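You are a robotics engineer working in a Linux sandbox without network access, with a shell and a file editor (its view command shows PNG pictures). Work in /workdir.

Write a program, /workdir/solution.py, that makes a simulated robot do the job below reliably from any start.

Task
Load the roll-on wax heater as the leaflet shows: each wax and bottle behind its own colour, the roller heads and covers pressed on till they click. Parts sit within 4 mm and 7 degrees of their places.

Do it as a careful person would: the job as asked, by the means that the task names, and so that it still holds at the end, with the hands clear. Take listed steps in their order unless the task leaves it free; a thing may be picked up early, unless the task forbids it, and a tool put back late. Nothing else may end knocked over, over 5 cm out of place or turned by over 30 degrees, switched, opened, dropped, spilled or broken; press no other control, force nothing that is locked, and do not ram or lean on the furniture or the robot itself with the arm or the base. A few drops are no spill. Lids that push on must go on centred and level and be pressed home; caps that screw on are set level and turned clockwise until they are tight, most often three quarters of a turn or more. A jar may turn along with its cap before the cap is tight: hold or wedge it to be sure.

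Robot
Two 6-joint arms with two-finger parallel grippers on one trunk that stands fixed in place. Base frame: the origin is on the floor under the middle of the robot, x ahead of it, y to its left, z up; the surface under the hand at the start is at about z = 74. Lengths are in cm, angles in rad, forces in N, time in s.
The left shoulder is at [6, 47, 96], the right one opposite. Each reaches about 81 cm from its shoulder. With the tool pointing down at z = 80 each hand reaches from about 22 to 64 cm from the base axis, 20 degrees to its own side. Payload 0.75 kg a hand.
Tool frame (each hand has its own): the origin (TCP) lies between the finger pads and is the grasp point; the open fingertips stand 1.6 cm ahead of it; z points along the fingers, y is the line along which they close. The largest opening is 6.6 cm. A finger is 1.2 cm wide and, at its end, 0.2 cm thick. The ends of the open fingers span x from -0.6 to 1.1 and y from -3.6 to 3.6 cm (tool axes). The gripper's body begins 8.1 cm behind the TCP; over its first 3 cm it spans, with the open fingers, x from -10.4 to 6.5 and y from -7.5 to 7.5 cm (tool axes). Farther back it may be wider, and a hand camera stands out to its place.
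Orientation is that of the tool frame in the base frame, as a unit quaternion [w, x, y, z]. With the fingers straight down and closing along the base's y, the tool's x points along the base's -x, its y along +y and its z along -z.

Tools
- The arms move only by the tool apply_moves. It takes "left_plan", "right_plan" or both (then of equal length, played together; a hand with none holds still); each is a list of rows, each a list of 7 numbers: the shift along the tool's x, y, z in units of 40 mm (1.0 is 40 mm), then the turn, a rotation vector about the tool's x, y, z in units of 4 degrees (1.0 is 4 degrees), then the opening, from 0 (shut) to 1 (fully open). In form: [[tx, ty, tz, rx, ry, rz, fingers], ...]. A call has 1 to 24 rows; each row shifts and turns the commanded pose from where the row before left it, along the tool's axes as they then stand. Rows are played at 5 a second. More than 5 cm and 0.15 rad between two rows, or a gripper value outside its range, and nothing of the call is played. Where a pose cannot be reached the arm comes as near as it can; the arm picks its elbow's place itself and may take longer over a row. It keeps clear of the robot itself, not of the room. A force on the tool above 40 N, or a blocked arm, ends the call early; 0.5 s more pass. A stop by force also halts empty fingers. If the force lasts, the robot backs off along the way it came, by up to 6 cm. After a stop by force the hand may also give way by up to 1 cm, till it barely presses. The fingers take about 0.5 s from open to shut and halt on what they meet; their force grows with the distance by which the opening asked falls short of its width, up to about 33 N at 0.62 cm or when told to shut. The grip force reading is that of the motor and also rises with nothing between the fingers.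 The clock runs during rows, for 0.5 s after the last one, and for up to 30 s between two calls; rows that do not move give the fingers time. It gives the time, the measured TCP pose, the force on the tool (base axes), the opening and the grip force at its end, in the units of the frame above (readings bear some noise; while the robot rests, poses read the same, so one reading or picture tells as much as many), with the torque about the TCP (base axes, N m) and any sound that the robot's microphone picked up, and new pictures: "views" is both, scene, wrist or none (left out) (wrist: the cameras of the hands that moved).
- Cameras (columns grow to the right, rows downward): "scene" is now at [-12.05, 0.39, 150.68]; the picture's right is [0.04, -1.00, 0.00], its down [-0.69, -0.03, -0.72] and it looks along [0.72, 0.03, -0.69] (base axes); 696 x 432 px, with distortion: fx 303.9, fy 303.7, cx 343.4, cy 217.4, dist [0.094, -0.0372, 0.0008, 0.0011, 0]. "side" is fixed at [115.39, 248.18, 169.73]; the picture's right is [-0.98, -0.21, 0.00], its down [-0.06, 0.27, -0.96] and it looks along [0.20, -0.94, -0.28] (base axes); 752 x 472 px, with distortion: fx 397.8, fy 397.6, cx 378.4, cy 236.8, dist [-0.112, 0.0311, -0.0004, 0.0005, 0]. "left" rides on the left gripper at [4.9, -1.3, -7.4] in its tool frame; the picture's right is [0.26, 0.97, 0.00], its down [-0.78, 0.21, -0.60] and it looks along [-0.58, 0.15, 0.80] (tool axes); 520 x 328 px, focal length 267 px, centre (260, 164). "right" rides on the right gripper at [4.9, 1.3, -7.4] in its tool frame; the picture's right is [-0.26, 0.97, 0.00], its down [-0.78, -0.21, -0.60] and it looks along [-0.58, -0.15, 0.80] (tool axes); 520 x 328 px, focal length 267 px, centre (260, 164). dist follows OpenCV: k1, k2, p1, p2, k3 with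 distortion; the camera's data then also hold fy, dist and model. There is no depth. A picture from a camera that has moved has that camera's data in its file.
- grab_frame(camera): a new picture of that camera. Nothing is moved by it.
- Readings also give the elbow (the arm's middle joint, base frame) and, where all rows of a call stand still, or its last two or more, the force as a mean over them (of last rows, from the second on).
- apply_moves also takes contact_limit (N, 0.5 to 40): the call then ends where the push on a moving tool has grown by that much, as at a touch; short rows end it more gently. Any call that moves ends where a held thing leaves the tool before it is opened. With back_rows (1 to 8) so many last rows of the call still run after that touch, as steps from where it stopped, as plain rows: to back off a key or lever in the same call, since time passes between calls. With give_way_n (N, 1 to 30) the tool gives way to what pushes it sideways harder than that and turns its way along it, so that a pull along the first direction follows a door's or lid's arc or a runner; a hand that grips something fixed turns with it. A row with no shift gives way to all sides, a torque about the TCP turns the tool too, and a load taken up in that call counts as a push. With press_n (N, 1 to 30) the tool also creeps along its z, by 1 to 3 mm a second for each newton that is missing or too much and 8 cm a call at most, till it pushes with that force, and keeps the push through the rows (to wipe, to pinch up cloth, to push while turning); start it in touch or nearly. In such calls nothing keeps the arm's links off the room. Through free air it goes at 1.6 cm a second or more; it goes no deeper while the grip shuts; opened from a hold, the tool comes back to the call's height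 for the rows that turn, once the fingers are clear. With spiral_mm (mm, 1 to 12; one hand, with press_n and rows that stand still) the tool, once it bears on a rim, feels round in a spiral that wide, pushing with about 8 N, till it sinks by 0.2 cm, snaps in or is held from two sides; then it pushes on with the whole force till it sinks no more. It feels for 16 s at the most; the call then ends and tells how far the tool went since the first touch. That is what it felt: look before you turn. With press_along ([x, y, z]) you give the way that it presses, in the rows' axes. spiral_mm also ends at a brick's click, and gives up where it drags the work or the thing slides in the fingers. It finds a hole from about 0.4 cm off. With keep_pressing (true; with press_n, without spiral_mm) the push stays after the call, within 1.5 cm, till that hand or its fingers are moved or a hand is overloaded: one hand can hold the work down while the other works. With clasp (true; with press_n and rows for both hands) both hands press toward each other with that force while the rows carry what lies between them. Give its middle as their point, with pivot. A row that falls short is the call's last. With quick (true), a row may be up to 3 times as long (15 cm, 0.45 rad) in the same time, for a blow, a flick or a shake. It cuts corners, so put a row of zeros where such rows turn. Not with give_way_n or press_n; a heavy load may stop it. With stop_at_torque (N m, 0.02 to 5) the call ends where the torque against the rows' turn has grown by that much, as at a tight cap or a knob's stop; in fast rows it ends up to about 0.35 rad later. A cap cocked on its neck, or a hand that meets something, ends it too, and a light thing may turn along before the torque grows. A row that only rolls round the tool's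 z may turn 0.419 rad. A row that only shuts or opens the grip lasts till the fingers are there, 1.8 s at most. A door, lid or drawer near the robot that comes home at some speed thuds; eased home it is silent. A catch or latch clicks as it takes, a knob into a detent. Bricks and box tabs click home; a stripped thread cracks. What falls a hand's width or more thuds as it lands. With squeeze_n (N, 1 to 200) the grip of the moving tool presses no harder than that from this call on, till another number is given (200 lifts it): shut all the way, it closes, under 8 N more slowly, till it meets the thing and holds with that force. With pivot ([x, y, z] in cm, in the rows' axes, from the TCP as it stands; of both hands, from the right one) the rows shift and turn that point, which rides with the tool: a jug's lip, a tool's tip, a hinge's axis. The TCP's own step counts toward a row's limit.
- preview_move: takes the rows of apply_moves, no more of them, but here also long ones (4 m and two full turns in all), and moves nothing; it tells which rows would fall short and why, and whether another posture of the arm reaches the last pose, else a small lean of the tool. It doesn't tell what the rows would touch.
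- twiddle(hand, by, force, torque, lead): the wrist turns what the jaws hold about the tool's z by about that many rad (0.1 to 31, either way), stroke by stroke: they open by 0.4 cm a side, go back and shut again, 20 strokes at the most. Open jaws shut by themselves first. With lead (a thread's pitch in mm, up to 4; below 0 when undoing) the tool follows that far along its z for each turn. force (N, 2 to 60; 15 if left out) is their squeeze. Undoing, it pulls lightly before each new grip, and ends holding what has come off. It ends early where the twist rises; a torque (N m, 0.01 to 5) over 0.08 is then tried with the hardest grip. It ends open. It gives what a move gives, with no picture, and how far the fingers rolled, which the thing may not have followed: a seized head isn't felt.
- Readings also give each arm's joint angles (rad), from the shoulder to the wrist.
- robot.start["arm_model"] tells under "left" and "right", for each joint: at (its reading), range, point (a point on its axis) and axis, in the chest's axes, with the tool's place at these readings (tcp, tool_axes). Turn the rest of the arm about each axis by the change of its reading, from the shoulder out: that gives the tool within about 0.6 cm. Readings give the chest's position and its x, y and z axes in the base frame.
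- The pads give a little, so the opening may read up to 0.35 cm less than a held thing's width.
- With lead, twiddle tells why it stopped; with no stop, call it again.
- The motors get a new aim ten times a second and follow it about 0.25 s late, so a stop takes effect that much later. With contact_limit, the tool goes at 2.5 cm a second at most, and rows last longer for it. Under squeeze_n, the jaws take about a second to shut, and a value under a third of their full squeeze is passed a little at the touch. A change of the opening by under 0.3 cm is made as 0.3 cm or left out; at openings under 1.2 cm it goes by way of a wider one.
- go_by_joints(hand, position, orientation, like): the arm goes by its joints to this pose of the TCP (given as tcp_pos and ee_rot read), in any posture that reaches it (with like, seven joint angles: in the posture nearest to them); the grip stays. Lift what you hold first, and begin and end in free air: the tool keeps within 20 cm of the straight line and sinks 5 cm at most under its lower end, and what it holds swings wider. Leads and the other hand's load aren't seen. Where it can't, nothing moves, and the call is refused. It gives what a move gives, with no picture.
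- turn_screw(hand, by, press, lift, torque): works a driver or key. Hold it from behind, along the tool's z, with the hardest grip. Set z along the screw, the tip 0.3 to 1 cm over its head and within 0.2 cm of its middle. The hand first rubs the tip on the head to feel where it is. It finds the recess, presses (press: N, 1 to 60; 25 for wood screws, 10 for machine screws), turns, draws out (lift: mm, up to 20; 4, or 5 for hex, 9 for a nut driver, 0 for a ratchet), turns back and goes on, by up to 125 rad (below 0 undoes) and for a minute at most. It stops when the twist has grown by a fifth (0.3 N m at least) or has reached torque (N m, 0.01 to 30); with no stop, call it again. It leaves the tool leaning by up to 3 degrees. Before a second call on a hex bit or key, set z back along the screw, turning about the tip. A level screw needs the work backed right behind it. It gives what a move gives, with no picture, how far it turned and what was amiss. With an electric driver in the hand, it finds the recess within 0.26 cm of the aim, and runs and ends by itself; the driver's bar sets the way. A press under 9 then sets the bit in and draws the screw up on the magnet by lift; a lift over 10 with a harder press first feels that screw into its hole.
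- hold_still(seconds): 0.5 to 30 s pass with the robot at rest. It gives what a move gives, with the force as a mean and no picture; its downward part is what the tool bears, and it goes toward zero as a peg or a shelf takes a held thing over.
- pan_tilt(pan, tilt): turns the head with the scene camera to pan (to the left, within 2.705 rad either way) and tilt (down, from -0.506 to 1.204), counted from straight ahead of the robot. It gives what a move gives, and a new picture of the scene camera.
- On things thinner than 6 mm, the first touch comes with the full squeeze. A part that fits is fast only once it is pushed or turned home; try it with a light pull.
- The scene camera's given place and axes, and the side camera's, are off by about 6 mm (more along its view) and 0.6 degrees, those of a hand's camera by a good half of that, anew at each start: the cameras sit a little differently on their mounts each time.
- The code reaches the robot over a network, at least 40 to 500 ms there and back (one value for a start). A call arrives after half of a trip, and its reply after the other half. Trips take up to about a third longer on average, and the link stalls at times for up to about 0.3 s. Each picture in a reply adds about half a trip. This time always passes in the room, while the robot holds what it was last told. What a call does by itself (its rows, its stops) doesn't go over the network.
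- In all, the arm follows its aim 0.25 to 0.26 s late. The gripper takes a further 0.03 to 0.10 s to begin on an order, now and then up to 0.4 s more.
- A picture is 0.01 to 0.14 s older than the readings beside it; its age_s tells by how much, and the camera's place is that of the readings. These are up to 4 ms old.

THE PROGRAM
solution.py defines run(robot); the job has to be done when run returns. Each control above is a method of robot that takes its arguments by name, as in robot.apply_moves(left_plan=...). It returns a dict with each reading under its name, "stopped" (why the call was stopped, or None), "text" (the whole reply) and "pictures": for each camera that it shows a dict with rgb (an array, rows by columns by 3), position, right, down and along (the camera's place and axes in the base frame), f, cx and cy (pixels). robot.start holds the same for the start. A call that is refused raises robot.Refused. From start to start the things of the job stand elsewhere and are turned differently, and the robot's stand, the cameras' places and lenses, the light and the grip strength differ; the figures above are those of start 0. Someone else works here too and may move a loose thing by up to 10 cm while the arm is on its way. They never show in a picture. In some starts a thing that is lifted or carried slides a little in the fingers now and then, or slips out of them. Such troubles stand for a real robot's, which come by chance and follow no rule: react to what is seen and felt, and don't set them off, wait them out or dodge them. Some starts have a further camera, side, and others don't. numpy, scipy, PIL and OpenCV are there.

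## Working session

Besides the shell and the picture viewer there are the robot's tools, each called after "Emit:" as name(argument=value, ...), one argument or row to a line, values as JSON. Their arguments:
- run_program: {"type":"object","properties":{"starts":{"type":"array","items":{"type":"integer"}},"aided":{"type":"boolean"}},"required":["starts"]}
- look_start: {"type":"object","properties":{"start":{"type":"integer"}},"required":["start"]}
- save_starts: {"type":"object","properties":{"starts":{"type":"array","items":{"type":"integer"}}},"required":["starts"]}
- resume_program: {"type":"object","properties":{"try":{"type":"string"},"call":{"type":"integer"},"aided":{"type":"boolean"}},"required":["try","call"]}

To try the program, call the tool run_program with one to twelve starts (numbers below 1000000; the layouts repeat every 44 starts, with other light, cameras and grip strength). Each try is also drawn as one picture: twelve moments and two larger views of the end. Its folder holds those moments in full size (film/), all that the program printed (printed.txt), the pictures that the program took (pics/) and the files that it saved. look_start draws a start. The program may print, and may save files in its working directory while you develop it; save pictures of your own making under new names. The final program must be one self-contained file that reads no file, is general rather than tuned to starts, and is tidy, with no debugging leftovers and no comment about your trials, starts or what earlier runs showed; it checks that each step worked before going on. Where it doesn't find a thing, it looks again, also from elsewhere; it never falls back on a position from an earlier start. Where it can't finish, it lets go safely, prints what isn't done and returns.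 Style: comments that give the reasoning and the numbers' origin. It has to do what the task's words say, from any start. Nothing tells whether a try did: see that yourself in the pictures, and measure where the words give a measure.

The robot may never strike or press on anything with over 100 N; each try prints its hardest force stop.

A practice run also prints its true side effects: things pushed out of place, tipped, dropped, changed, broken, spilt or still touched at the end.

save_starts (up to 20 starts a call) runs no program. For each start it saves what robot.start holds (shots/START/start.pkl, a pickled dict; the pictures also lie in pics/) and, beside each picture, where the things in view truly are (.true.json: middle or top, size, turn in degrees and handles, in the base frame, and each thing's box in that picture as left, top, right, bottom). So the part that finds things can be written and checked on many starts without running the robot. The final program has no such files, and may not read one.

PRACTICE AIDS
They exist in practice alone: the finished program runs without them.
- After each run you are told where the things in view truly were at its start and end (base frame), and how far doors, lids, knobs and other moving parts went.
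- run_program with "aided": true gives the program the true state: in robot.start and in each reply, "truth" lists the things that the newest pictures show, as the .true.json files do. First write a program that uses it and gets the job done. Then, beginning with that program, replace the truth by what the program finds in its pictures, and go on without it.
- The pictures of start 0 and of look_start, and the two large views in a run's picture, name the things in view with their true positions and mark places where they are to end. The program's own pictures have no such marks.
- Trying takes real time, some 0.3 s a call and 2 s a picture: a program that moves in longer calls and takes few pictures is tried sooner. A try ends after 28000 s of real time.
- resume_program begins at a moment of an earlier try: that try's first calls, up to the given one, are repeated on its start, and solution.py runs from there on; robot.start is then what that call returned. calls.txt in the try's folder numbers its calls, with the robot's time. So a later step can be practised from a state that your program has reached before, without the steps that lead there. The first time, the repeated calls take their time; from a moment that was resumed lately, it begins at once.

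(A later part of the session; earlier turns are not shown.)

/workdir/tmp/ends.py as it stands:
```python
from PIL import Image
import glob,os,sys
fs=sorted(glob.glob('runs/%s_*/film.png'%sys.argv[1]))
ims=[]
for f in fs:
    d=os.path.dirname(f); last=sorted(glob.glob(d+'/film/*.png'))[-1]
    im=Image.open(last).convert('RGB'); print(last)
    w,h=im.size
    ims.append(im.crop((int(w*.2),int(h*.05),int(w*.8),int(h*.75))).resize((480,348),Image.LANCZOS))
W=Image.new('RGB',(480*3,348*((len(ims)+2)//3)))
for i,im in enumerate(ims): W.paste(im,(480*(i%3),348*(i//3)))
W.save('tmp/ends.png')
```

Emit:
run_program(
  starts=[8010,8123,8238,8341,8458,8569],
)

```text
start 8010: the program ran to its end; ended at 1335 s after 512 calls; force stops 0; side effects: none; picture: runs/056_start8010/film.png
truly, at the start (base frame, cm): wax heater dock middle [53.3, 3.8, 75.7], turned 167.0 degrees; wax hand piece middle [53.1, 37.2, 78.7], turned -96.0 degrees; honey wax cartridge middle [61.3, -39.0, 79.7], turned -80.0 degrees; wax hand piece middle [60.0, 36.9, 78.7], turned -93.0 degrees; rose wax cartridge middle [68.2, -38.3, 79.7], turned -84.0 degrees; wax hand piece middle [66.9, 36.6, 78.7], turned -90.0 degrees; aloe wax cartridge middle [54.4, -39.6, 79.7], turned -88.0 degrees; wax cleanser bottle middle [46.2, 37.8, 79.2], turned -102.0 degrees; wax oil bottle middle [47.6, -40.6, 79.2], turned -75.0 degrees; roller head middle [46.6, -29.6, 75.8], turned -90.0 degrees; heater cover middle [45.7, 26.8, 77.4], turned -88.0 degrees; roller head middle [53.4, -29.0, 75.8], turned -84.0 degrees; heater cover middle [52.6, 26.5, 77.4], turned -93.0 degrees; roller head middle [60.3, -28.3, 75.8], turned -78.0 degrees; heater cover middle [59.5, 26.2, 77.4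], turned -98.0 degrees; heater tray middle [56.3, 31.9, 74.6], turned -92.0 degrees
truly, at the end (base frame, cm): wax heater dock middle [27.7, -0.6, 75.7], turned -91.0 degrees; wax hand piece middle [28.6, 7.5, 79.6], turned 89.0 degrees; honey wax cartridge middle [28.6, 7.4, 81.2], turned -91.0 degrees; wax hand piece middle [28.4, -0.6, 79.6], turned 89.0 degrees; rose wax cartridge middle [28.4, -0.6, 81.2], turned -91.0 degrees; wax hand piece middle [28.3, -8.6, 79.6], turned -91.0 degrees; aloe wax cartridge middle [28.3, -8.6, 81.2], turned -91.0 degrees; wax cleanser bottle middle [28.8, 14.0, 80.2], turned 4.0 degrees; wax oil bottle middle [28.2, -15.3, 80.2], turned -156.0 degrees; roller head middle [28.3, -8.5, 87.2], turned -91.0 degrees; heater cover middle [28.3, -8.6, 86.2], turned -91.0 degrees; roller head middle [28.4, -0.6, 87.1], turned -91.0 degrees; heater cover middle [28.4, -0.6, 86.2], turned -90.0 degrees; roller head middle [28.6, 7.4, 87.1], turned -91.0 degrees; heater cover middle [28.6, 7.5, 86.2], turned -91.0 degrees
honey cover: a part is no longer where it was
The wax heater is loaded.

start 8123: the program ran to its end; ended at 1310 s after 486 calls; force stops 0; side effects: none; picture: runs/056_start8123/film.png
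truly, at the start (base frame, cm): wax heater dock middle [53.7, 2.2, 75.7], turned -54.0 degrees; wax hand piece middle [51.1, 41.7, 78.7], turned -94.0 degrees; honey wax cartridge middle [58.0, -34.0, 79.7], turned -85.0 degrees; wax hand piece middle [58.0, 41.7, 78.7], turned -91.0 degrees; rose wax cartridge middle [64.9, -34.0, 79.7], turned -89.0 degrees; wax hand piece middle [64.9, 41.7, 78.7], turned -88.0 degrees; aloe wax cartridge middle [51.1, -34.0, 79.7], turned -93.0 degrees; wax cleanser bottle middle [44.2, 42.0, 79.2], turned -100.0 degrees; wax oil bottle middle [44.2, -34.3, 79.2], turned -80.0 degrees; roller head middle [44.2, -23.3, 75.8], turned -95.0 degrees; heater cover middle [44.2, 31.0, 77.4], turned -86.0 degrees; roller head middle [51.1, -23.3, 75.8], turned -89.0 degrees; heater cover middle [51.1, 31.0, 77.4], turned -91.0 degrees; roller head middle [58.0, -23.3, 75.8], turned -83.0 degrees; heater cover middle [58.0, 31.0, 77.4], turned -96.0 degrees; wax tray middle [54.5, -28.5, 74.6], turned -90.0 degrees
truly, at the end (base frame, cm): wax heater dock middle [27.3, 0.0, 75.7], turned -91.0 degrees; wax hand piece middle [28.3, 7.9, 79.6], turned -91.0 degrees; honey wax cartridge middle [28.4, 7.9, 81.2], turned 89.0 degrees; wax hand piece middle [28.1, -0.1, 79.6], turned 89.0 degrees; rose wax cartridge middle [28.2, -0.2, 81.2], turned 89.0 degrees; wax hand piece middle [28.0, -8.1, 79.6], turned -91.0 degrees; aloe wax cartridge middle [28.0, -8.2, 81.2], turned -91.0 degrees; wax cleanser bottle middle [28.3, 14.6, 80.2], turned -8.0 degrees; wax oil bottle middle [27.9, -14.6, 80.2], turned -13.0 degrees; roller head middle [28.1, -8.2, 87.2], turned -90.0 degrees; heater cover middle [28.0, -8.1, 86.2], turned -91.0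 degrees; roller head middle [28.2, -0.2, 87.1], turned -91.0 degrees; heater cover middle [28.1, -0.1, 86.2], turned -92.0 degrees; roller head middle [28.3, 7.9, 87.1], turned -91.0 degrees; heater cover middle [28.3, 7.9, 86.2], turned -91.0 degrees; heater tray middle [54.5, 36.5, 74.6], turned -90.0 degrees
The wax heater is loaded.

start 8238: the program ran to its end; ended at 1459 s after 508 calls; force stops 0; side effects: none; picture: runs/056_start8238/film.png
truly, at the start (base frame, cm): wax heater dock middle [54.3, 6.7, 75.7], turned -164.0 degrees; wax hand piece middle [52.8, 41.8, 78.7], turned -93.0 degrees; honey wax cartridge middle [63.0, -34.0, 79.7], turned -85.0 degrees; wax hand piece middle [59.7, 41.9, 78.7], turned -90.0 degrees; rose wax cartridge middle [69.9, -34.0, 79.7], turned -89.0 degrees; wax hand piece middle [66.6, 42.0, 78.7], turned -87.0 degrees; aloe wax cartridge middle [56.1, -34.0, 79.7], turned -93.0 degrees; wax cleanser bottle middle [45.9, 42.0, 79.2], turned -99.0 degrees; wax oil bottle middle [49.2, -34.3, 79.2], turned -80.0 degrees; roller head middle [49.2, -23.3, 75.8], turned -95.0 degrees; heater cover middle [46.1, 31.0, 77.4], turned -85.0 degrees; roller head middle [56.1, -23.3, 75.8], turned -89.0 degrees; heater cover middle [53.0, 31.1, 77.4], turned -90.0 degrees; roller head middle [63.0, -23.3, 75.8], turned -83.0 degrees; heater cover middle [59.9, 31.2, 77.4], turned -95.0 degrees; heater tray middle [56.3, 36.7, 74.6], turned -89.0 degrees
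truly, at the end (base frame, cm): wax heater dock middle [28.2, 1.6, 75.7], turned -91.0 degrees; wax hand piece middle [29.2, 9.5, 79.6], turned 89.0 degrees; honey wax cartridge middle [29.2, 9.5, 81.2], turned -91.0 degrees; wax hand piece middle [29.1, 1.6, 79.6], turned 89.0 degrees; rose wax cartridge middle [29.1, 1.6, 81.2], turned 90.0 degrees; wax hand piece middle [28.9, -6.4, 79.6], turned -90.0 degrees; aloe wax cartridge middle [28.9, -6.5, 81.2], turned -90.0 degrees; wax cleanser bottle middle [29.3, 16.2, 80.2], turned -15.0 degrees; wax oil bottle middle [28.8, -13.1, 80.2], turned -6.0 degrees; roller head middle [29.0, -6.5, 87.1], turned -90.0 degrees; heater cover middle [28.9, -6.4, 86.2], turned -90.0 degrees; roller head middle [29.1, 1.6, 87.1], turned -91.0 degrees; heater cover middle [29.1, 1.6, 86.2], turned -92.0 degrees; roller head middle [29.2, 9.5, 87.2], turned -90.0 degrees; heater cover middle [29.2, 9.5, 86.2], turned -91.0 degrees; heater tray middle [56.3, 36.7, 74.6], turned -89.0 degrees
sliding the dock: the left arm: stopped in row 2 (left hand): the held thing left the tool
aloe cover: a part is no longer where it was
The wax heater is loaded.

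start 8341: the program ran to its end; ended at 1285 s after 503 calls; force stops 0; side effects: none; picture: runs/056_start8341/film.png
truly, at the start (base frame, cm): wax heater dock middle [54.7, 3.6, 75.7], turned 164.0 degrees; wax hand piece middle [56.1, 36.7, 78.7], turned -94.0 degrees; honey wax cartridge middle [60.5, -39.1, 79.7], turned -88.0 degrees; wax hand piece middle [63.0, 36.7, 78.7], turned -91.0 degrees; rose wax cartridge middle [67.4, -39.5, 79.7], turned -92.0 degrees; wax hand piece middle [69.9, 36.7, 78.7], turned -88.0 degrees; aloe wax cartridge middle [53.6, -38.7, 79.7], turned -96.0 degrees; wax cleanser bottle middle [49.2, 37.0, 79.2], turned -100.0 degrees; wax oil bottle middle [46.7, -38.6, 79.2], turned -83.0 degrees; roller head middle [47.3, -27.6, 75.8], turned -98.0 degrees; heater cover middle [49.2, 26.0, 77.4], turned -86.0 degrees; roller head middle [54.2, -28.0, 75.8], turned -92.0 degrees; heater cover middle [56.1, 26.0, 77.4], turned -91.0 degrees; roller head middle [61.1, -28.4, 75.8], turned -86.0 degrees; heater cover middle [63.0, 26.0, 77.4], turned -96.0 degrees; wax tray middle [57.3, -33.4, 74.6], turned -93.0 degrees
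truly, at the end (base frame, cm): wax heater dock middle [27.9, -0.4, 75.7], turned -90.0 degrees; wax hand piece middle [28.6, 7.6, 79.6], turned -90.0 degrees; honey wax cartridge middle [28.6, 7.6, 81.2], turned -90.0 degrees; wax hand piece middle [28.7, -0.5, 79.6], turned -89.0 degrees; rose wax cartridge middle [28.8, -0.6, 81.2], turned 92.0 degrees; wax hand piece middle [28.8, -8.5, 79.6], turned -90.0 degrees; aloe wax cartridge middle [28.7, -8.5, 81.2], turned -89.0 degrees; wax cleanser bottle middle [28.5, 14.2, 80.2], turned -151.0 degrees; wax oil bottle middle [28.9, -15.0, 80.2], turned -179.0 degrees; roller head middle [28.7, -8.5, 87.2], turned 92.0 degrees; heater cover middle [28.8, -8.5, 86.2], turned -89.0 degrees; roller head middle [28.8, -0.6, 87.2], turned -89.0 degrees; heater cover middle [28.7, -0.5, 86.2], turned -90.0 degrees; roller head middle [28.6, 7.6, 87.1], turned -89.0 degrees; heater cover middle [28.6, 7.6, 86.2], turned -90.0 degrees
The wax heater is loaded.

start 8458: the program ran to its end; ended at 1344 s after 528 calls; force stops 0; side effects: none; picture: runs/056_start8458/film.png
truly, at the start (base frame, cm): wax heater dock middle [54.3, 6.7, 75.7], turned -164.0 degrees; wax hand piece middle [52.8, 41.8, 78.7], turned -93.0 degrees; honey wax cartridge middle [63.0, -34.0, 79.7], turned -85.0 degrees; wax hand piece middle [59.7, 41.9, 78.7], turned -90.0 degrees; rose wax cartridge middle [69.9, -34.0, 79.7], turned -89.0 degrees; wax hand piece middle [66.6, 42.0, 78.7], turned -87.0 degrees; aloe wax cartridge middle [56.1, -34.0, 79.7], turned -93.0 degrees; wax cleanser bottle middle [45.9, 42.0, 79.2], turned -99.0 degrees; wax oil bottle middle [49.2, -34.3, 79.2], turned -80.0 degrees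; roller head middle [49.2, -23.3, 75.8], turned -95.0 degrees; heater cover middle [46.1, 31.0, 77.4], turned -85.0 degrees; roller head middle [56.1, -23.3, 75.8], turned -89.0 degrees; heater cover middle [53.0, 31.1, 77.4], turned -90.0 degrees; roller head middle [63.0, -23.3, 75.8], turned -83.0 degrees; heater cover middle [59.9, 31.2, 77.4], turned -95.0 degrees; heater tray middle [56.3, 36.7, 74.6], turned -89.0 degrees
truly, at the end (base frame, cm): wax heater dock middle [28.2, 1.2, 75.7], turned -90.0 degrees; wax hand piece middle [29.0, 9.2, 79.6], turned 91.0 degrees; honey wax cartridge middle [28.9, 9.2, 81.2], turned -89.0 degrees; wax hand piece middle [29.1, 1.3, 79.6], turned 90.0 degrees; rose wax cartridge middle [29.1, 1.2, 81.2], turned -89.0 degrees; wax hand piece middle [29.0, -6.8, 79.6], turned -90.0 degrees; aloe wax cartridge middle [29.1, -6.8, 81.2], turned 91.0 degrees; wax cleanser bottle middle [28.8, 15.9, 80.2], turned -3.0 degrees; wax oil bottle middle [29.1, -13.3, 80.2], turned 161.0 degrees; roller head middle [29.0, -6.8, 87.1], turned -88.0 degrees; heater cover middle [29.0, -6.8, 86.2], turned -90.0 degrees; roller head middle [29.1, 1.2, 87.1], turned -89.0 degrees; heater cover middle [29.1, 1.3, 86.2], turned -90.0 degrees; roller head middle [28.9, 9.2, 87.2], turned -88.0 degrees; heater cover middle [29.0, 9.2, 86.2], turned -90.0 degrees; heater tray middle [56.3, 36.7, 74.6], turned -89.0 degrees
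aloe cartridge: the right arm: stopped in row 5 (right hand): the held thing left the tool
The wax heater is loaded.

start 8569: the program ran to its end; ended at 1224 s after 486 calls; force stops 0; side effects: none; picture: runs/056_start8569/film.png
truly, at the start (base frame, cm): wax heater dock middle [54.6, 4.5, 75.7], turned -90.0 degrees; wax hand piece middle [56.7, 42.0, 78.7], turned -94.0 degrees; honey wax cartridge middle [62.1, -33.8, 79.7], turned -71.0 degrees; wax hand piece middle [63.6, 42.0, 78.7], turned -91.0 degrees; rose wax cartridge middle [68.7, -32.1, 79.7], turned -75.0 degrees; wax hand piece middle [70.5, 42.0, 78.7], turned -88.0 degrees; aloe wax cartridge middle [55.4, -35.5, 79.7], turned -79.0 degrees; wax cleanser bottle middle [49.8, 42.3, 79.2], turned -100.0 degrees; wax oil bottle middle [48.8, -37.5, 79.2], turned -66.0 degrees; roller head middle [46.0, -26.8, 75.8], turned -81.0 degrees; heater cover middle [49.8, 31.3, 77.4], turned -86.0 degrees; roller head middle [52.7, -25.1, 75.8], turned -75.0 degrees; heater cover middle [56.7, 31.3, 77.4], turned -91.0 degrees; roller head middle [59.4, -23.4, 75.8], turned -69.0 degrees; heater cover middle [63.6, 31.3, 77.4], turned -96.0 degrees; heater tray middle [60.1, 36.8, 74.6], turned -90.0 degrees
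truly, at the end (base frame, cm): wax heater dock middle [27.8, 0.7, 75.7], turned -90.0 degrees; wax hand piece middle [28.5, 8.6, 79.6], turned -90.0 degrees; honey wax cartridge middle [28.5, 8.6, 81.2], turned 90.0 degrees; wax hand piece middle [28.5, 0.7, 79.6], turned 90.0 degrees; rose wax cartridge middle [28.6, 0.7, 81.2], turned 90.0 degrees; wax hand piece middle [28.6, -7.3, 79.6], turned -90.0 degrees; aloe wax cartridge middle [28.6, -7.3, 81.2], turned -90.0 degrees; wax cleanser bottle middle [28.6, 15.3, 80.2], turned -4.0 degrees; wax oil bottle middle [28.6, -13.9, 80.2], turned -174.0 degrees; roller head middle [28.6, -7.2, 87.1], turned -89.0 degrees; heater cover middle [28.6, -7.3, 86.2], turned -89.0 degrees; roller head middle [28.6, 0.7, 87.1], turned -90.0 degrees; heater cover middle [28.5, 0.7, 86.2], turned -90.0 degrees; roller head middle [28.5, 8.6, 87.1], turned 91.0 degrees; heater cover middle [28.5, 8.6, 86.2], turned -90.0 degrees
The wax heater is loaded.
```

```bash
cd /workdir && cmp solution.py tmp/solution_056.py && echo same
```

```text
same
```

Emit:
run_program(
  starts=[9020,9119,9212,9310,9410,9540],
)

```text
start 9020: the program ran to its end; ended at 1325 s after 493 calls; force stops 0; side effects: none; picture: runs/057_start9020/film.png
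truly, at the start (base frame, cm): wax heater dock middle [50.2, -6.1, 75.7], turned 23.0 degrees; wax hand piece middle [48.4, 31.3, 78.7], turned -90.0 degrees; honey wax cartridge middle [58.0, -44.2, 79.7], turned -87.0 degrees; wax hand piece middle [55.3, 31.8, 78.7], turned -87.0 degrees; rose wax cartridge middle [64.9, -44.4, 79.7], turned -91.0 degrees; wax hand piece middle [62.2, 32.2, 78.7], turned -84.0 degrees; aloe wax cartridge middle [51.1, -43.9, 79.7], turned -95.0 degrees; wax cleanser bottle middle [41.5, 31.2, 79.2], turned -96.0 degrees; wax oil bottle middle [44.2, -43.9, 79.2], turned -82.0 degrees; roller head middle [44.6, -32.9, 75.8], turned -97.0 degrees; heater cover middle [42.2, 20.2, 77.4], turned -82.0 degrees; roller head middle [51.5, -33.2, 75.8], turned -91.0 degrees; heater cover middle [49.1, 20.7, 77.4], turned -87.0 degrees; roller head middle [58.4, -33.5, 75.8], turned -85.0 degrees; heater cover middle [56.0, 21.1, 77.4], turned -92.0 degrees; heater tray middle [52.1, 26.4, 74.6], turned -86.0 degrees
truly, at the end (base frame, cm): wax heater dock middle [27.9, -0.5, 75.7], turned -90.0 degrees; wax hand piece middle [28.7, 7.6, 79.6], turned -90.0 degrees; honey wax cartridge middle [28.7, 7.6, 81.2], turned 90.0 degrees; wax hand piece middle [28.7, -0.5, 79.6], turned -90.0 degrees; rose wax cartridge middle [28.7, -0.4, 81.2], turned -90.0 degrees; wax hand piece middle [28.6, -8.5, 79.6], turned -90.0 degrees; aloe wax cartridge middle [28.6, -8.5, 81.2], turned -90.0 degrees; wax cleanser bottle middle [28.7, 14.1, 80.2], turned 22.0 degrees; wax oil bottle middle [28.5, -15.1, 80.2], turned -159.0 degrees; roller head middle [28.7, -8.4, 87.1], turned -90.0 degrees; heater cover middle [28.6, -8.5, 86.2], turned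 -90.0 degrees; roller head middle [28.7, -0.4, 87.1], turned -90.0 degrees; heater cover middle [28.7, -0.5, 86.2], turned -90.0 degrees; roller head middle [28.7, 7.6, 87.1], turned 90.0 degrees; heater cover middle [28.7, 7.6, 86.2], turned -90.0 degrees; wax tray middle [54.7, -38.5, 74.6], turned -92.0 degrees
The wax heater is loaded.

start 9119: the program ran to its end; ended at 1341 s after 501 calls; force stops 0; side effects: none; picture: runs/057_start9119/film.png
truly, at the start (base frame, cm): wax heater dock middle [56.2, 6.8, 75.7], turned -30.0 degrees; wax hand piece middle [56.1, 46.7, 78.7], turned -94.0 degrees; honey wax cartridge middle [63.0, -29.0, 79.7], turned -85.0 degrees; wax hand piece middle [63.0, 46.7, 78.7], turned -91.0 degrees; rose wax cartridge middle [69.9, -29.0, 79.7], turned -89.0 degrees; wax hand piece middle [69.9, 46.7, 78.7], turned -88.0 degrees; aloe wax cartridge middle [56.1, -29.0, 79.7], turned -93.0 degrees; wax cleanser bottle middle [49.2, 47.0, 79.2], turned -100.0 degrees; wax oil bottle middle [49.2, -29.3, 79.2], turned -80.0 degrees; roller head middle [49.2, -18.3, 75.8], turned -95.0 degrees; heater cover middle [49.2, 36.0, 77.4], turned -86.0 degrees; roller head middle [56.1, -18.3, 75.8], turned -89.0 degrees; heater cover middle [56.1, 36.0, 77.4], turned -91.0 degrees; roller head middle [63.0, -18.3, 75.8], turned -83.0 degrees; heater cover middle [63.0, 36.0, 77.4], turned -96.0 degrees; wax tray middle [59.5, -23.5, 74.6], turned -90.0 degrees
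truly, at the end (base frame, cm): wax heater dock middle [27.6, 0.0, 75.7], turned -88.0 degrees; wax hand piece middle [28.1, 8.1, 79.6], turned 92.0 degrees; honey wax cartridge middle [28.1, 8.1, 81.2], turned -88.0 degrees; wax hand piece middle [28.4, 0.0, 79.6], turned 91.0 degrees; rose wax cartridge middle [28.3, 0.0, 81.2], turned -89.0 degrees; wax hand piece middle [28.7, -7.9, 79.6], turned -88.0 degrees; aloe wax cartridge middle [28.7, -7.9, 81.2], turned -89.0 degrees; wax cleanser bottle middle [27.9, 14.7, 80.2], turned 173.0 degrees; wax oil bottle middle [28.8, -14.6, 80.2], turned 164.0 degrees; roller head middle [28.7, -7.9, 87.1], turned -90.0 degrees; heater cover middle [28.7, -7.9, 86.2], turned -88.0 degrees; roller head middle [28.3, 0.0, 87.1], turned 91.0 degrees; heater cover middle [28.4, 0.0, 86.2], turned -89.0 degrees; roller head middle [28.1, 8.1, 87.1], turned -88.0 degrees; heater cover middle [28.1, 8.1, 86.2], turned 91.0 degrees
The wax heater is loaded.

start 9212: the program ran to its end; ended at 1316 s after 517 calls; force stops 0; side effects: none; picture: runs/057_start9212/film.png
truly, at the start (base frame, cm): wax heater dock middle [53.8, 3.7, 75.7], turned -62.0 degrees; wax hand piece middle [46.9, 41.5, 78.7], turned -92.0 degrees; honey wax cartridge middle [53.0, -33.9, 79.7], turned -88.0 degrees; wax hand piece middle [53.8, 41.8, 78.7], turned -89.0 degrees; rose wax cartridge middle [59.9, -34.3, 79.7], turned -92.0 degrees; wax hand piece middle [60.7, 42.1, 78.7], turned -86.0 degrees; aloe wax cartridge middle [46.1, -33.5, 79.7], turned -96.0 degrees; wax cleanser bottle middle [40.0, 41.5, 79.2], turned -98.0 degrees; wax oil bottle middle [39.2, -33.4, 79.2], turned -83.0 degrees; roller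 head middle [39.8, -22.4, 75.8], turned -98.0 degrees; heater cover middle [40.4, 30.5, 77.4], turned -84.0 degrees; roller head middle [46.7, -22.8, 75.8], turned -92.0 degrees; heater cover middle [47.3, 30.8, 77.4], turned -89.0 degrees; roller head middle [53.6, -23.2, 75.8], turned -86.0 degrees; heater cover middle [54.2, 31.1, 77.4], turned -94.0 degrees; wax tray middle [49.8, -28.2, 74.6], turned -93.0 degrees
truly, at the end (base frame, cm): wax heater dock middle [27.4, 0.0, 75.7], turned -90.0 degrees; wax hand piece middle [28.2, 8.1, 79.6], turned 91.0 degrees; honey wax cartridge middle [28.3, 8.0, 81.2], turned 90.0 degrees; wax hand piece middle [28.1, 0.0, 79.6], turned 90.0 degrees; rose wax cartridge middle [28.1, 0.0, 81.2], turned -90.0 degrees; wax hand piece middle [28.2, -7.9, 79.6], turned 90.0 degrees; aloe wax cartridge middle [28.2, -7.9, 81.2], turned -90.0 degrees; wax cleanser bottle middle [28.2, 14.7, 80.2], turned -13.0 degrees; wax oil bottle middle [28.2, -14.6, 80.2], turned -20.0 degrees; roller head middle [28.3, -7.9, 87.1], turned -91.0 degrees; heater cover middle [28.2, -7.9, 86.2], turned -90.0 degrees; roller head middle [28.1, 0.0, 87.1], turned -91.0 degrees; heater cover middle [28.1, 0.0, 86.2], turned -91.0 degrees; roller head middle [28.3, 8.0, 87.1], turned 90.0 degrees; heater cover middle [28.2, 8.1, 86.2], turned -89.0 degrees; heater tray middle [50.5, 36.5, 74.6], turned -88.0 degrees
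The wax heater is loaded.

start 9310: the program ran to its end; ended at 1226 s after 478 calls; force stops 0; side effects: none; picture: runs/057_start9310/film.png
truly, at the start (base frame, cm): wax heater dock middle [52.3, 14.0, 75.7], turned -71.0 degrees; wax hand piece middle [46.2, 51.0, 78.7], turned -90.0 degrees; honey wax cartridge middle [58.1, -24.0, 79.7], turned -85.0 degrees; wax hand piece middle [53.1, 51.5, 78.7], turned -87.0 degrees; rose wax cartridge middle [65.0, -24.0, 79.7], turned -89.0 degrees; wax hand piece middle [60.0, 52.0, 78.7], turned -84.0 degrees; aloe wax cartridge middle [51.2, -23.9, 79.7], turned -93.0 degrees; wax cleanser bottle middle [39.3, 50.8, 79.2], turned -96.0 degrees; wax oil bottle middle [44.3, -24.2, 79.2], turned -80.0 degrees; roller head middle [44.3, -13.2, 75.8], turned -95.0 degrees; heater cover middle [40.1, 39.8, 77.4], turned -82.0 degrees; roller head middle [51.2, -13.2, 75.8], turned -89.0 degrees; heater cover middle [47.0, 40.3, 77.4], turned -87.0 degrees; roller head middle [58.1, -13.3, 75.8], turned -83.0 degrees; heater cover middle [53.8, 40.8, 77.4], turned -92.0 degrees; heater tray middle [50.0, 46.1, 74.6], turned -86.0 degrees
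truly, at the end (base frame, cm): wax heater dock middle [27.8, 1.0, 75.7], turned -88.0 degrees; wax hand piece middle [28.4, 9.0, 79.6], turned 92.0 degrees; honey wax cartridge middle [28.3, 8.9, 81.2], turned -88.0 degrees; wax hand piece middle [28.7, 1.0, 79.6], turned 92.0 degrees; rose wax cartridge middle [28.6, 0.9, 81.2], turned -88.0 degrees; wax hand piece middle [28.9, -7.0, 79.6], turned 92.0 degrees; aloe wax cartridge middle [28.9, -7.1, 81.2], turned -88.0 degrees; wax cleanser bottle middle [28.3, 15.7, 80.2], turned -7.0 degrees; wax oil bottle middle [29.0, -13.6, 80.2], turned 169.0 degrees; roller head middle [28.9, -7.1, 87.1], turned -88.0 degrees; heater cover middle [28.9, -7.0, 86.2], turned -87.0 degrees; roller head middle [28.6, 0.9, 87.1], turned -88.0 degrees; heater cover middle [28.7, 1.0, 86.2], turned -87.0 degrees; roller head middle [28.3, 8.9, 87.2], turned -88.0 degrees; heater cover middle [28.4, 9.0, 86.2], turned -88.0 degrees; heater tray middle [50.0, 46.1, 74.6], turned -86.0 degrees
The wax heater is loaded.

start 9410: the program ran to its end; ended at 1470 s after 544 calls; force stops 0; side effects: none; picture: runs/057_start9410/film.png
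truly, at the start (base frame, cm): wax heater dock middle [56.0, 9.9, 75.7], turned -107.0 degrees; wax hand piece middle [53.8, 47.0, 78.7], turned -94.0 degrees; honey wax cartridge middle [63.0, -29.0, 79.7], turned -85.0 degrees; wax hand piece middle [60.7, 47.0, 78.7], turned -91.0 degrees; rose wax cartridge middle [69.9, -29.0, 79.7], turned -89.0 degrees; wax hand piece middle [67.6, 47.0, 78.7], turned -88.0 degrees; aloe wax cartridge middle [56.1, -29.0, 79.7], turned -93.0 degrees; wax cleanser bottle middle [46.9, 47.3, 79.2], turned -100.0 degrees; wax oil bottle middle [49.2, -29.3, 79.2], turned -80.0 degrees; roller head middle [49.2, -18.3, 75.8], turned -95.0 degrees; heater cover middle [46.9, 36.3, 77.4], turned -86.0 degrees; roller head middle [56.1, -18.3, 75.8], turned -89.0 degrees; heater cover middle [53.8, 36.3, 77.4], turned -91.0 degrees; roller head middle [63.0, -18.3, 75.8], turned -83.0 degrees; heater cover middle [60.7, 36.3, 77.4], turned -96.0 degrees; wax tray middle [59.5, -23.5, 74.6], turned -90.0 degrees
truly, at the end (base frame, cm): wax heater dock middle [27.2, 0.1, 75.7], turned -89.0 degrees; wax hand piece middle [27.8, 8.1, 79.6], turned 91.0 degrees; honey wax cartridge middle [27.8, 8.1, 81.2], turned -89.0 degrees; wax hand piece middle [27.9, 0.2, 79.6], turned 91.0 degrees; rose wax cartridge middle [28.0, 0.1, 81.2], turned -88.0 degrees; wax hand piece middle [28.1, -7.9, 79.6], turned -89.0 degrees; aloe wax cartridge middle [28.1, -7.9, 81.2], turned -88.0 degrees; wax cleanser bottle middle [27.7, 14.8, 80.2], turned 168.0 degrees; wax oil bottle middle [28.2, -14.4, 80.2], turned 167.0 degrees; roller head middle [28.0, -7.9, 87.2], turned 93.0 degrees; heater cover middle [28.1, -7.9, 86.2], turned -89.0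 degrees; roller head middle [27.9, 0.1, 87.1], turned 93.0 degrees; heater cover middle [27.9, 0.2, 86.2], turned -88.0 degrees; roller head middle [27.8, 8.0, 87.1], turned -87.0 degrees; heater cover middle [27.8, 8.1, 86.2], turned -88.0 degrees; heater tray middle [57.2, 41.8, 74.6], turned -90.0 degrees
The wax heater is loaded.

start 9540: the program ran to its end; ended at 1445 s after 548 calls; force stops 0; side effects: none; picture: runs/057_start9540/film.png
truly, at the start (base frame, cm): wax heater dock middle [54.1, -0.2, 75.7], turned 126.0 degrees; wax hand piece middle [49.6, 37.0, 78.7], turned -96.0 degrees; honey wax cartridge middle [55.5, -38.8, 79.7], turned -97.0 degrees; wax hand piece middle [56.4, 36.7, 78.7], turned -93.0 degrees; rose wax cartridge middle [62.2, -40.2, 79.7], turned -101.0 degrees; wax hand piece middle [63.3, 36.5, 78.7], turned -90.0 degrees; aloe wax cartridge middle [48.7, -37.4, 79.7], turned -105.0 degrees; wax cleanser bottle middle [42.7, 37.5, 79.2], turned -102.0 degrees; wax oil bottle middle [41.9, -36.3, 79.2], turned -92.0 degrees; roller head middle [44.1, -25.5, 75.8], turned -107.0 degrees; heater cover middle [42.3, 26.5, 77.4], turned -88.0 degrees; roller head middle [50.9, -26.9, 75.8], turned -101.0 degrees; heater cover middle [49.2, 26.3, 77.4], turned -93.0 degrees; roller head middle [57.7, -28.3, 75.8], turned -95.0 degrees; heater cover middle [56.1, 26.0, 77.4], turned -98.0 degrees; wax tray middle [53.2, -32.7, 74.6], turned -102.0 degrees
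truly, at the end (base frame, cm): wax heater dock middle [28.0, -0.2, 75.7], turned -90.0 degrees; wax hand piece middle [28.8, 7.8, 79.6], turned 91.0 degrees; honey wax cartridge middle [28.8, 7.8, 81.2], turned -89.0 degrees; wax hand piece middle [28.8, -0.2, 79.6], turned 90.0 degrees; rose wax cartridge middle [28.8, -0.2, 81.2], turned -90.0 degrees; wax hand piece middle [28.8, -8.2, 79.6], turned -90.0 degrees; aloe wax cartridge middle [28.8, -8.3, 81.2], turned -90.0 degrees; wax cleanser bottle middle [28.8, 14.5, 80.2], turned 7.0 degrees; wax oil bottle middle [28.8, -14.9, 80.2], turned 133.0 degrees; roller head middle [28.8, -8.3, 87.1], turned -91.0 degrees; heater cover middle [28.8, -8.2, 86.2], turned -90.0 degrees; roller head middle [28.8, -0.2, 87.1], turned -90.0 degrees; heater cover middle [28.8, -0.2, 86.2], turned -89.0 degrees; roller head middle [28.9, 7.8, 87.2], turned 91.0 degrees; heater cover middle [28.8, 7.8, 86.2], turned -89.0 degrees; wax tray middle [53.2, -32.7, 74.6], turned -102.0 degrees
sliding the dock: the left arm: stopped in row 22 (left hand): the held thing left the tool
The wax heater is loaded.
```

```bash
cd /workdir && cmp solution.py runs/057_start9540/solution.py && cmp solution.py runs/056_start8010/solution.py && echo same; grep -c "open(\|pickle\|imwrite\|truth" solution.py; python3 tmp/ends.py '05[67]' | wc -l; grep -v "is loaded" runs/05[67]_*/printed.txt
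```

```text
same
0
12
runs/056_start8010/printed.txt:honey cover: a part is no longer where it was
runs/056_start8238/printed.txt:sliding the dock: the left arm: stopped in row 2 (left hand): the held thing left the tool
runs/056_start8238/printed.txt:aloe cover: a part is no longer where it was
runs/056_start8458/printed.txt:aloe cartridge: the right arm: stopped in row 5 (right hand): the held thing left the tool
runs/057_start9540/printed.txt:sliding the dock: the left arm: stopped in row 22 (left hand): the held thing left the tool
```

View /workdir/tmp/ends.png

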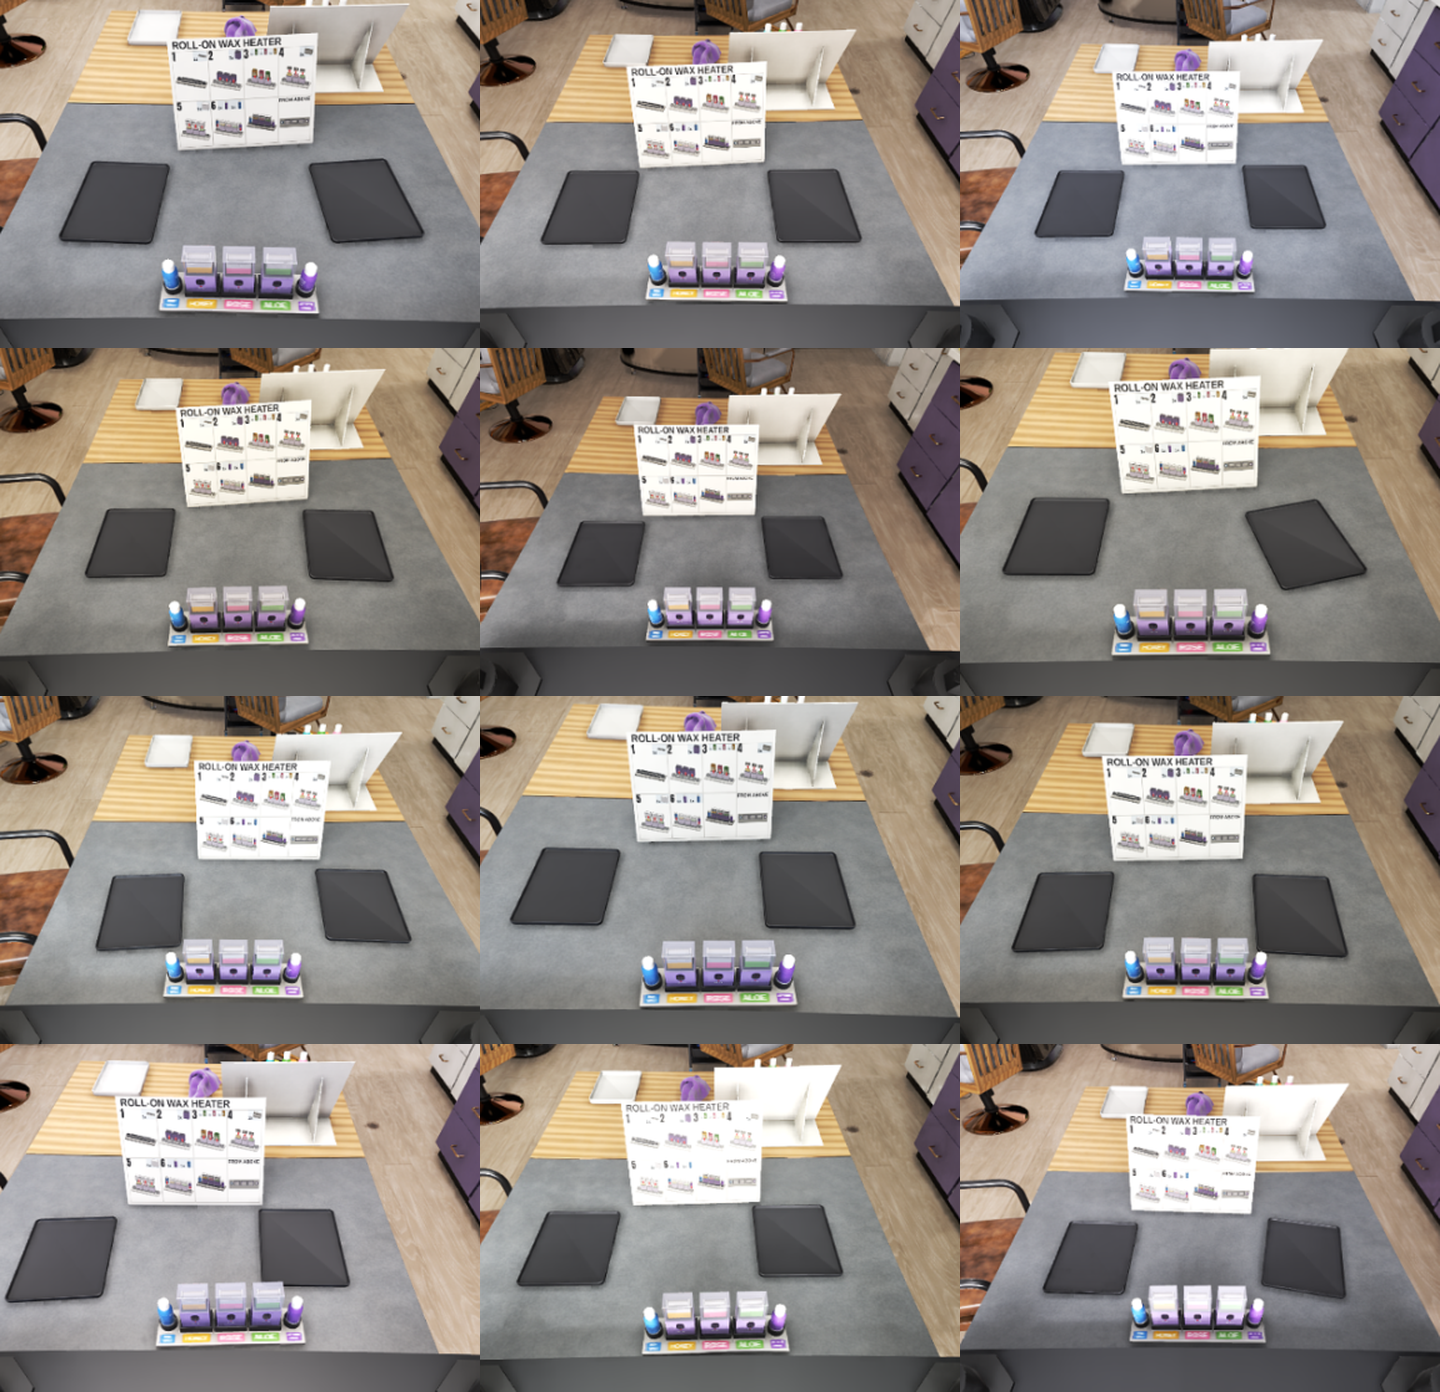

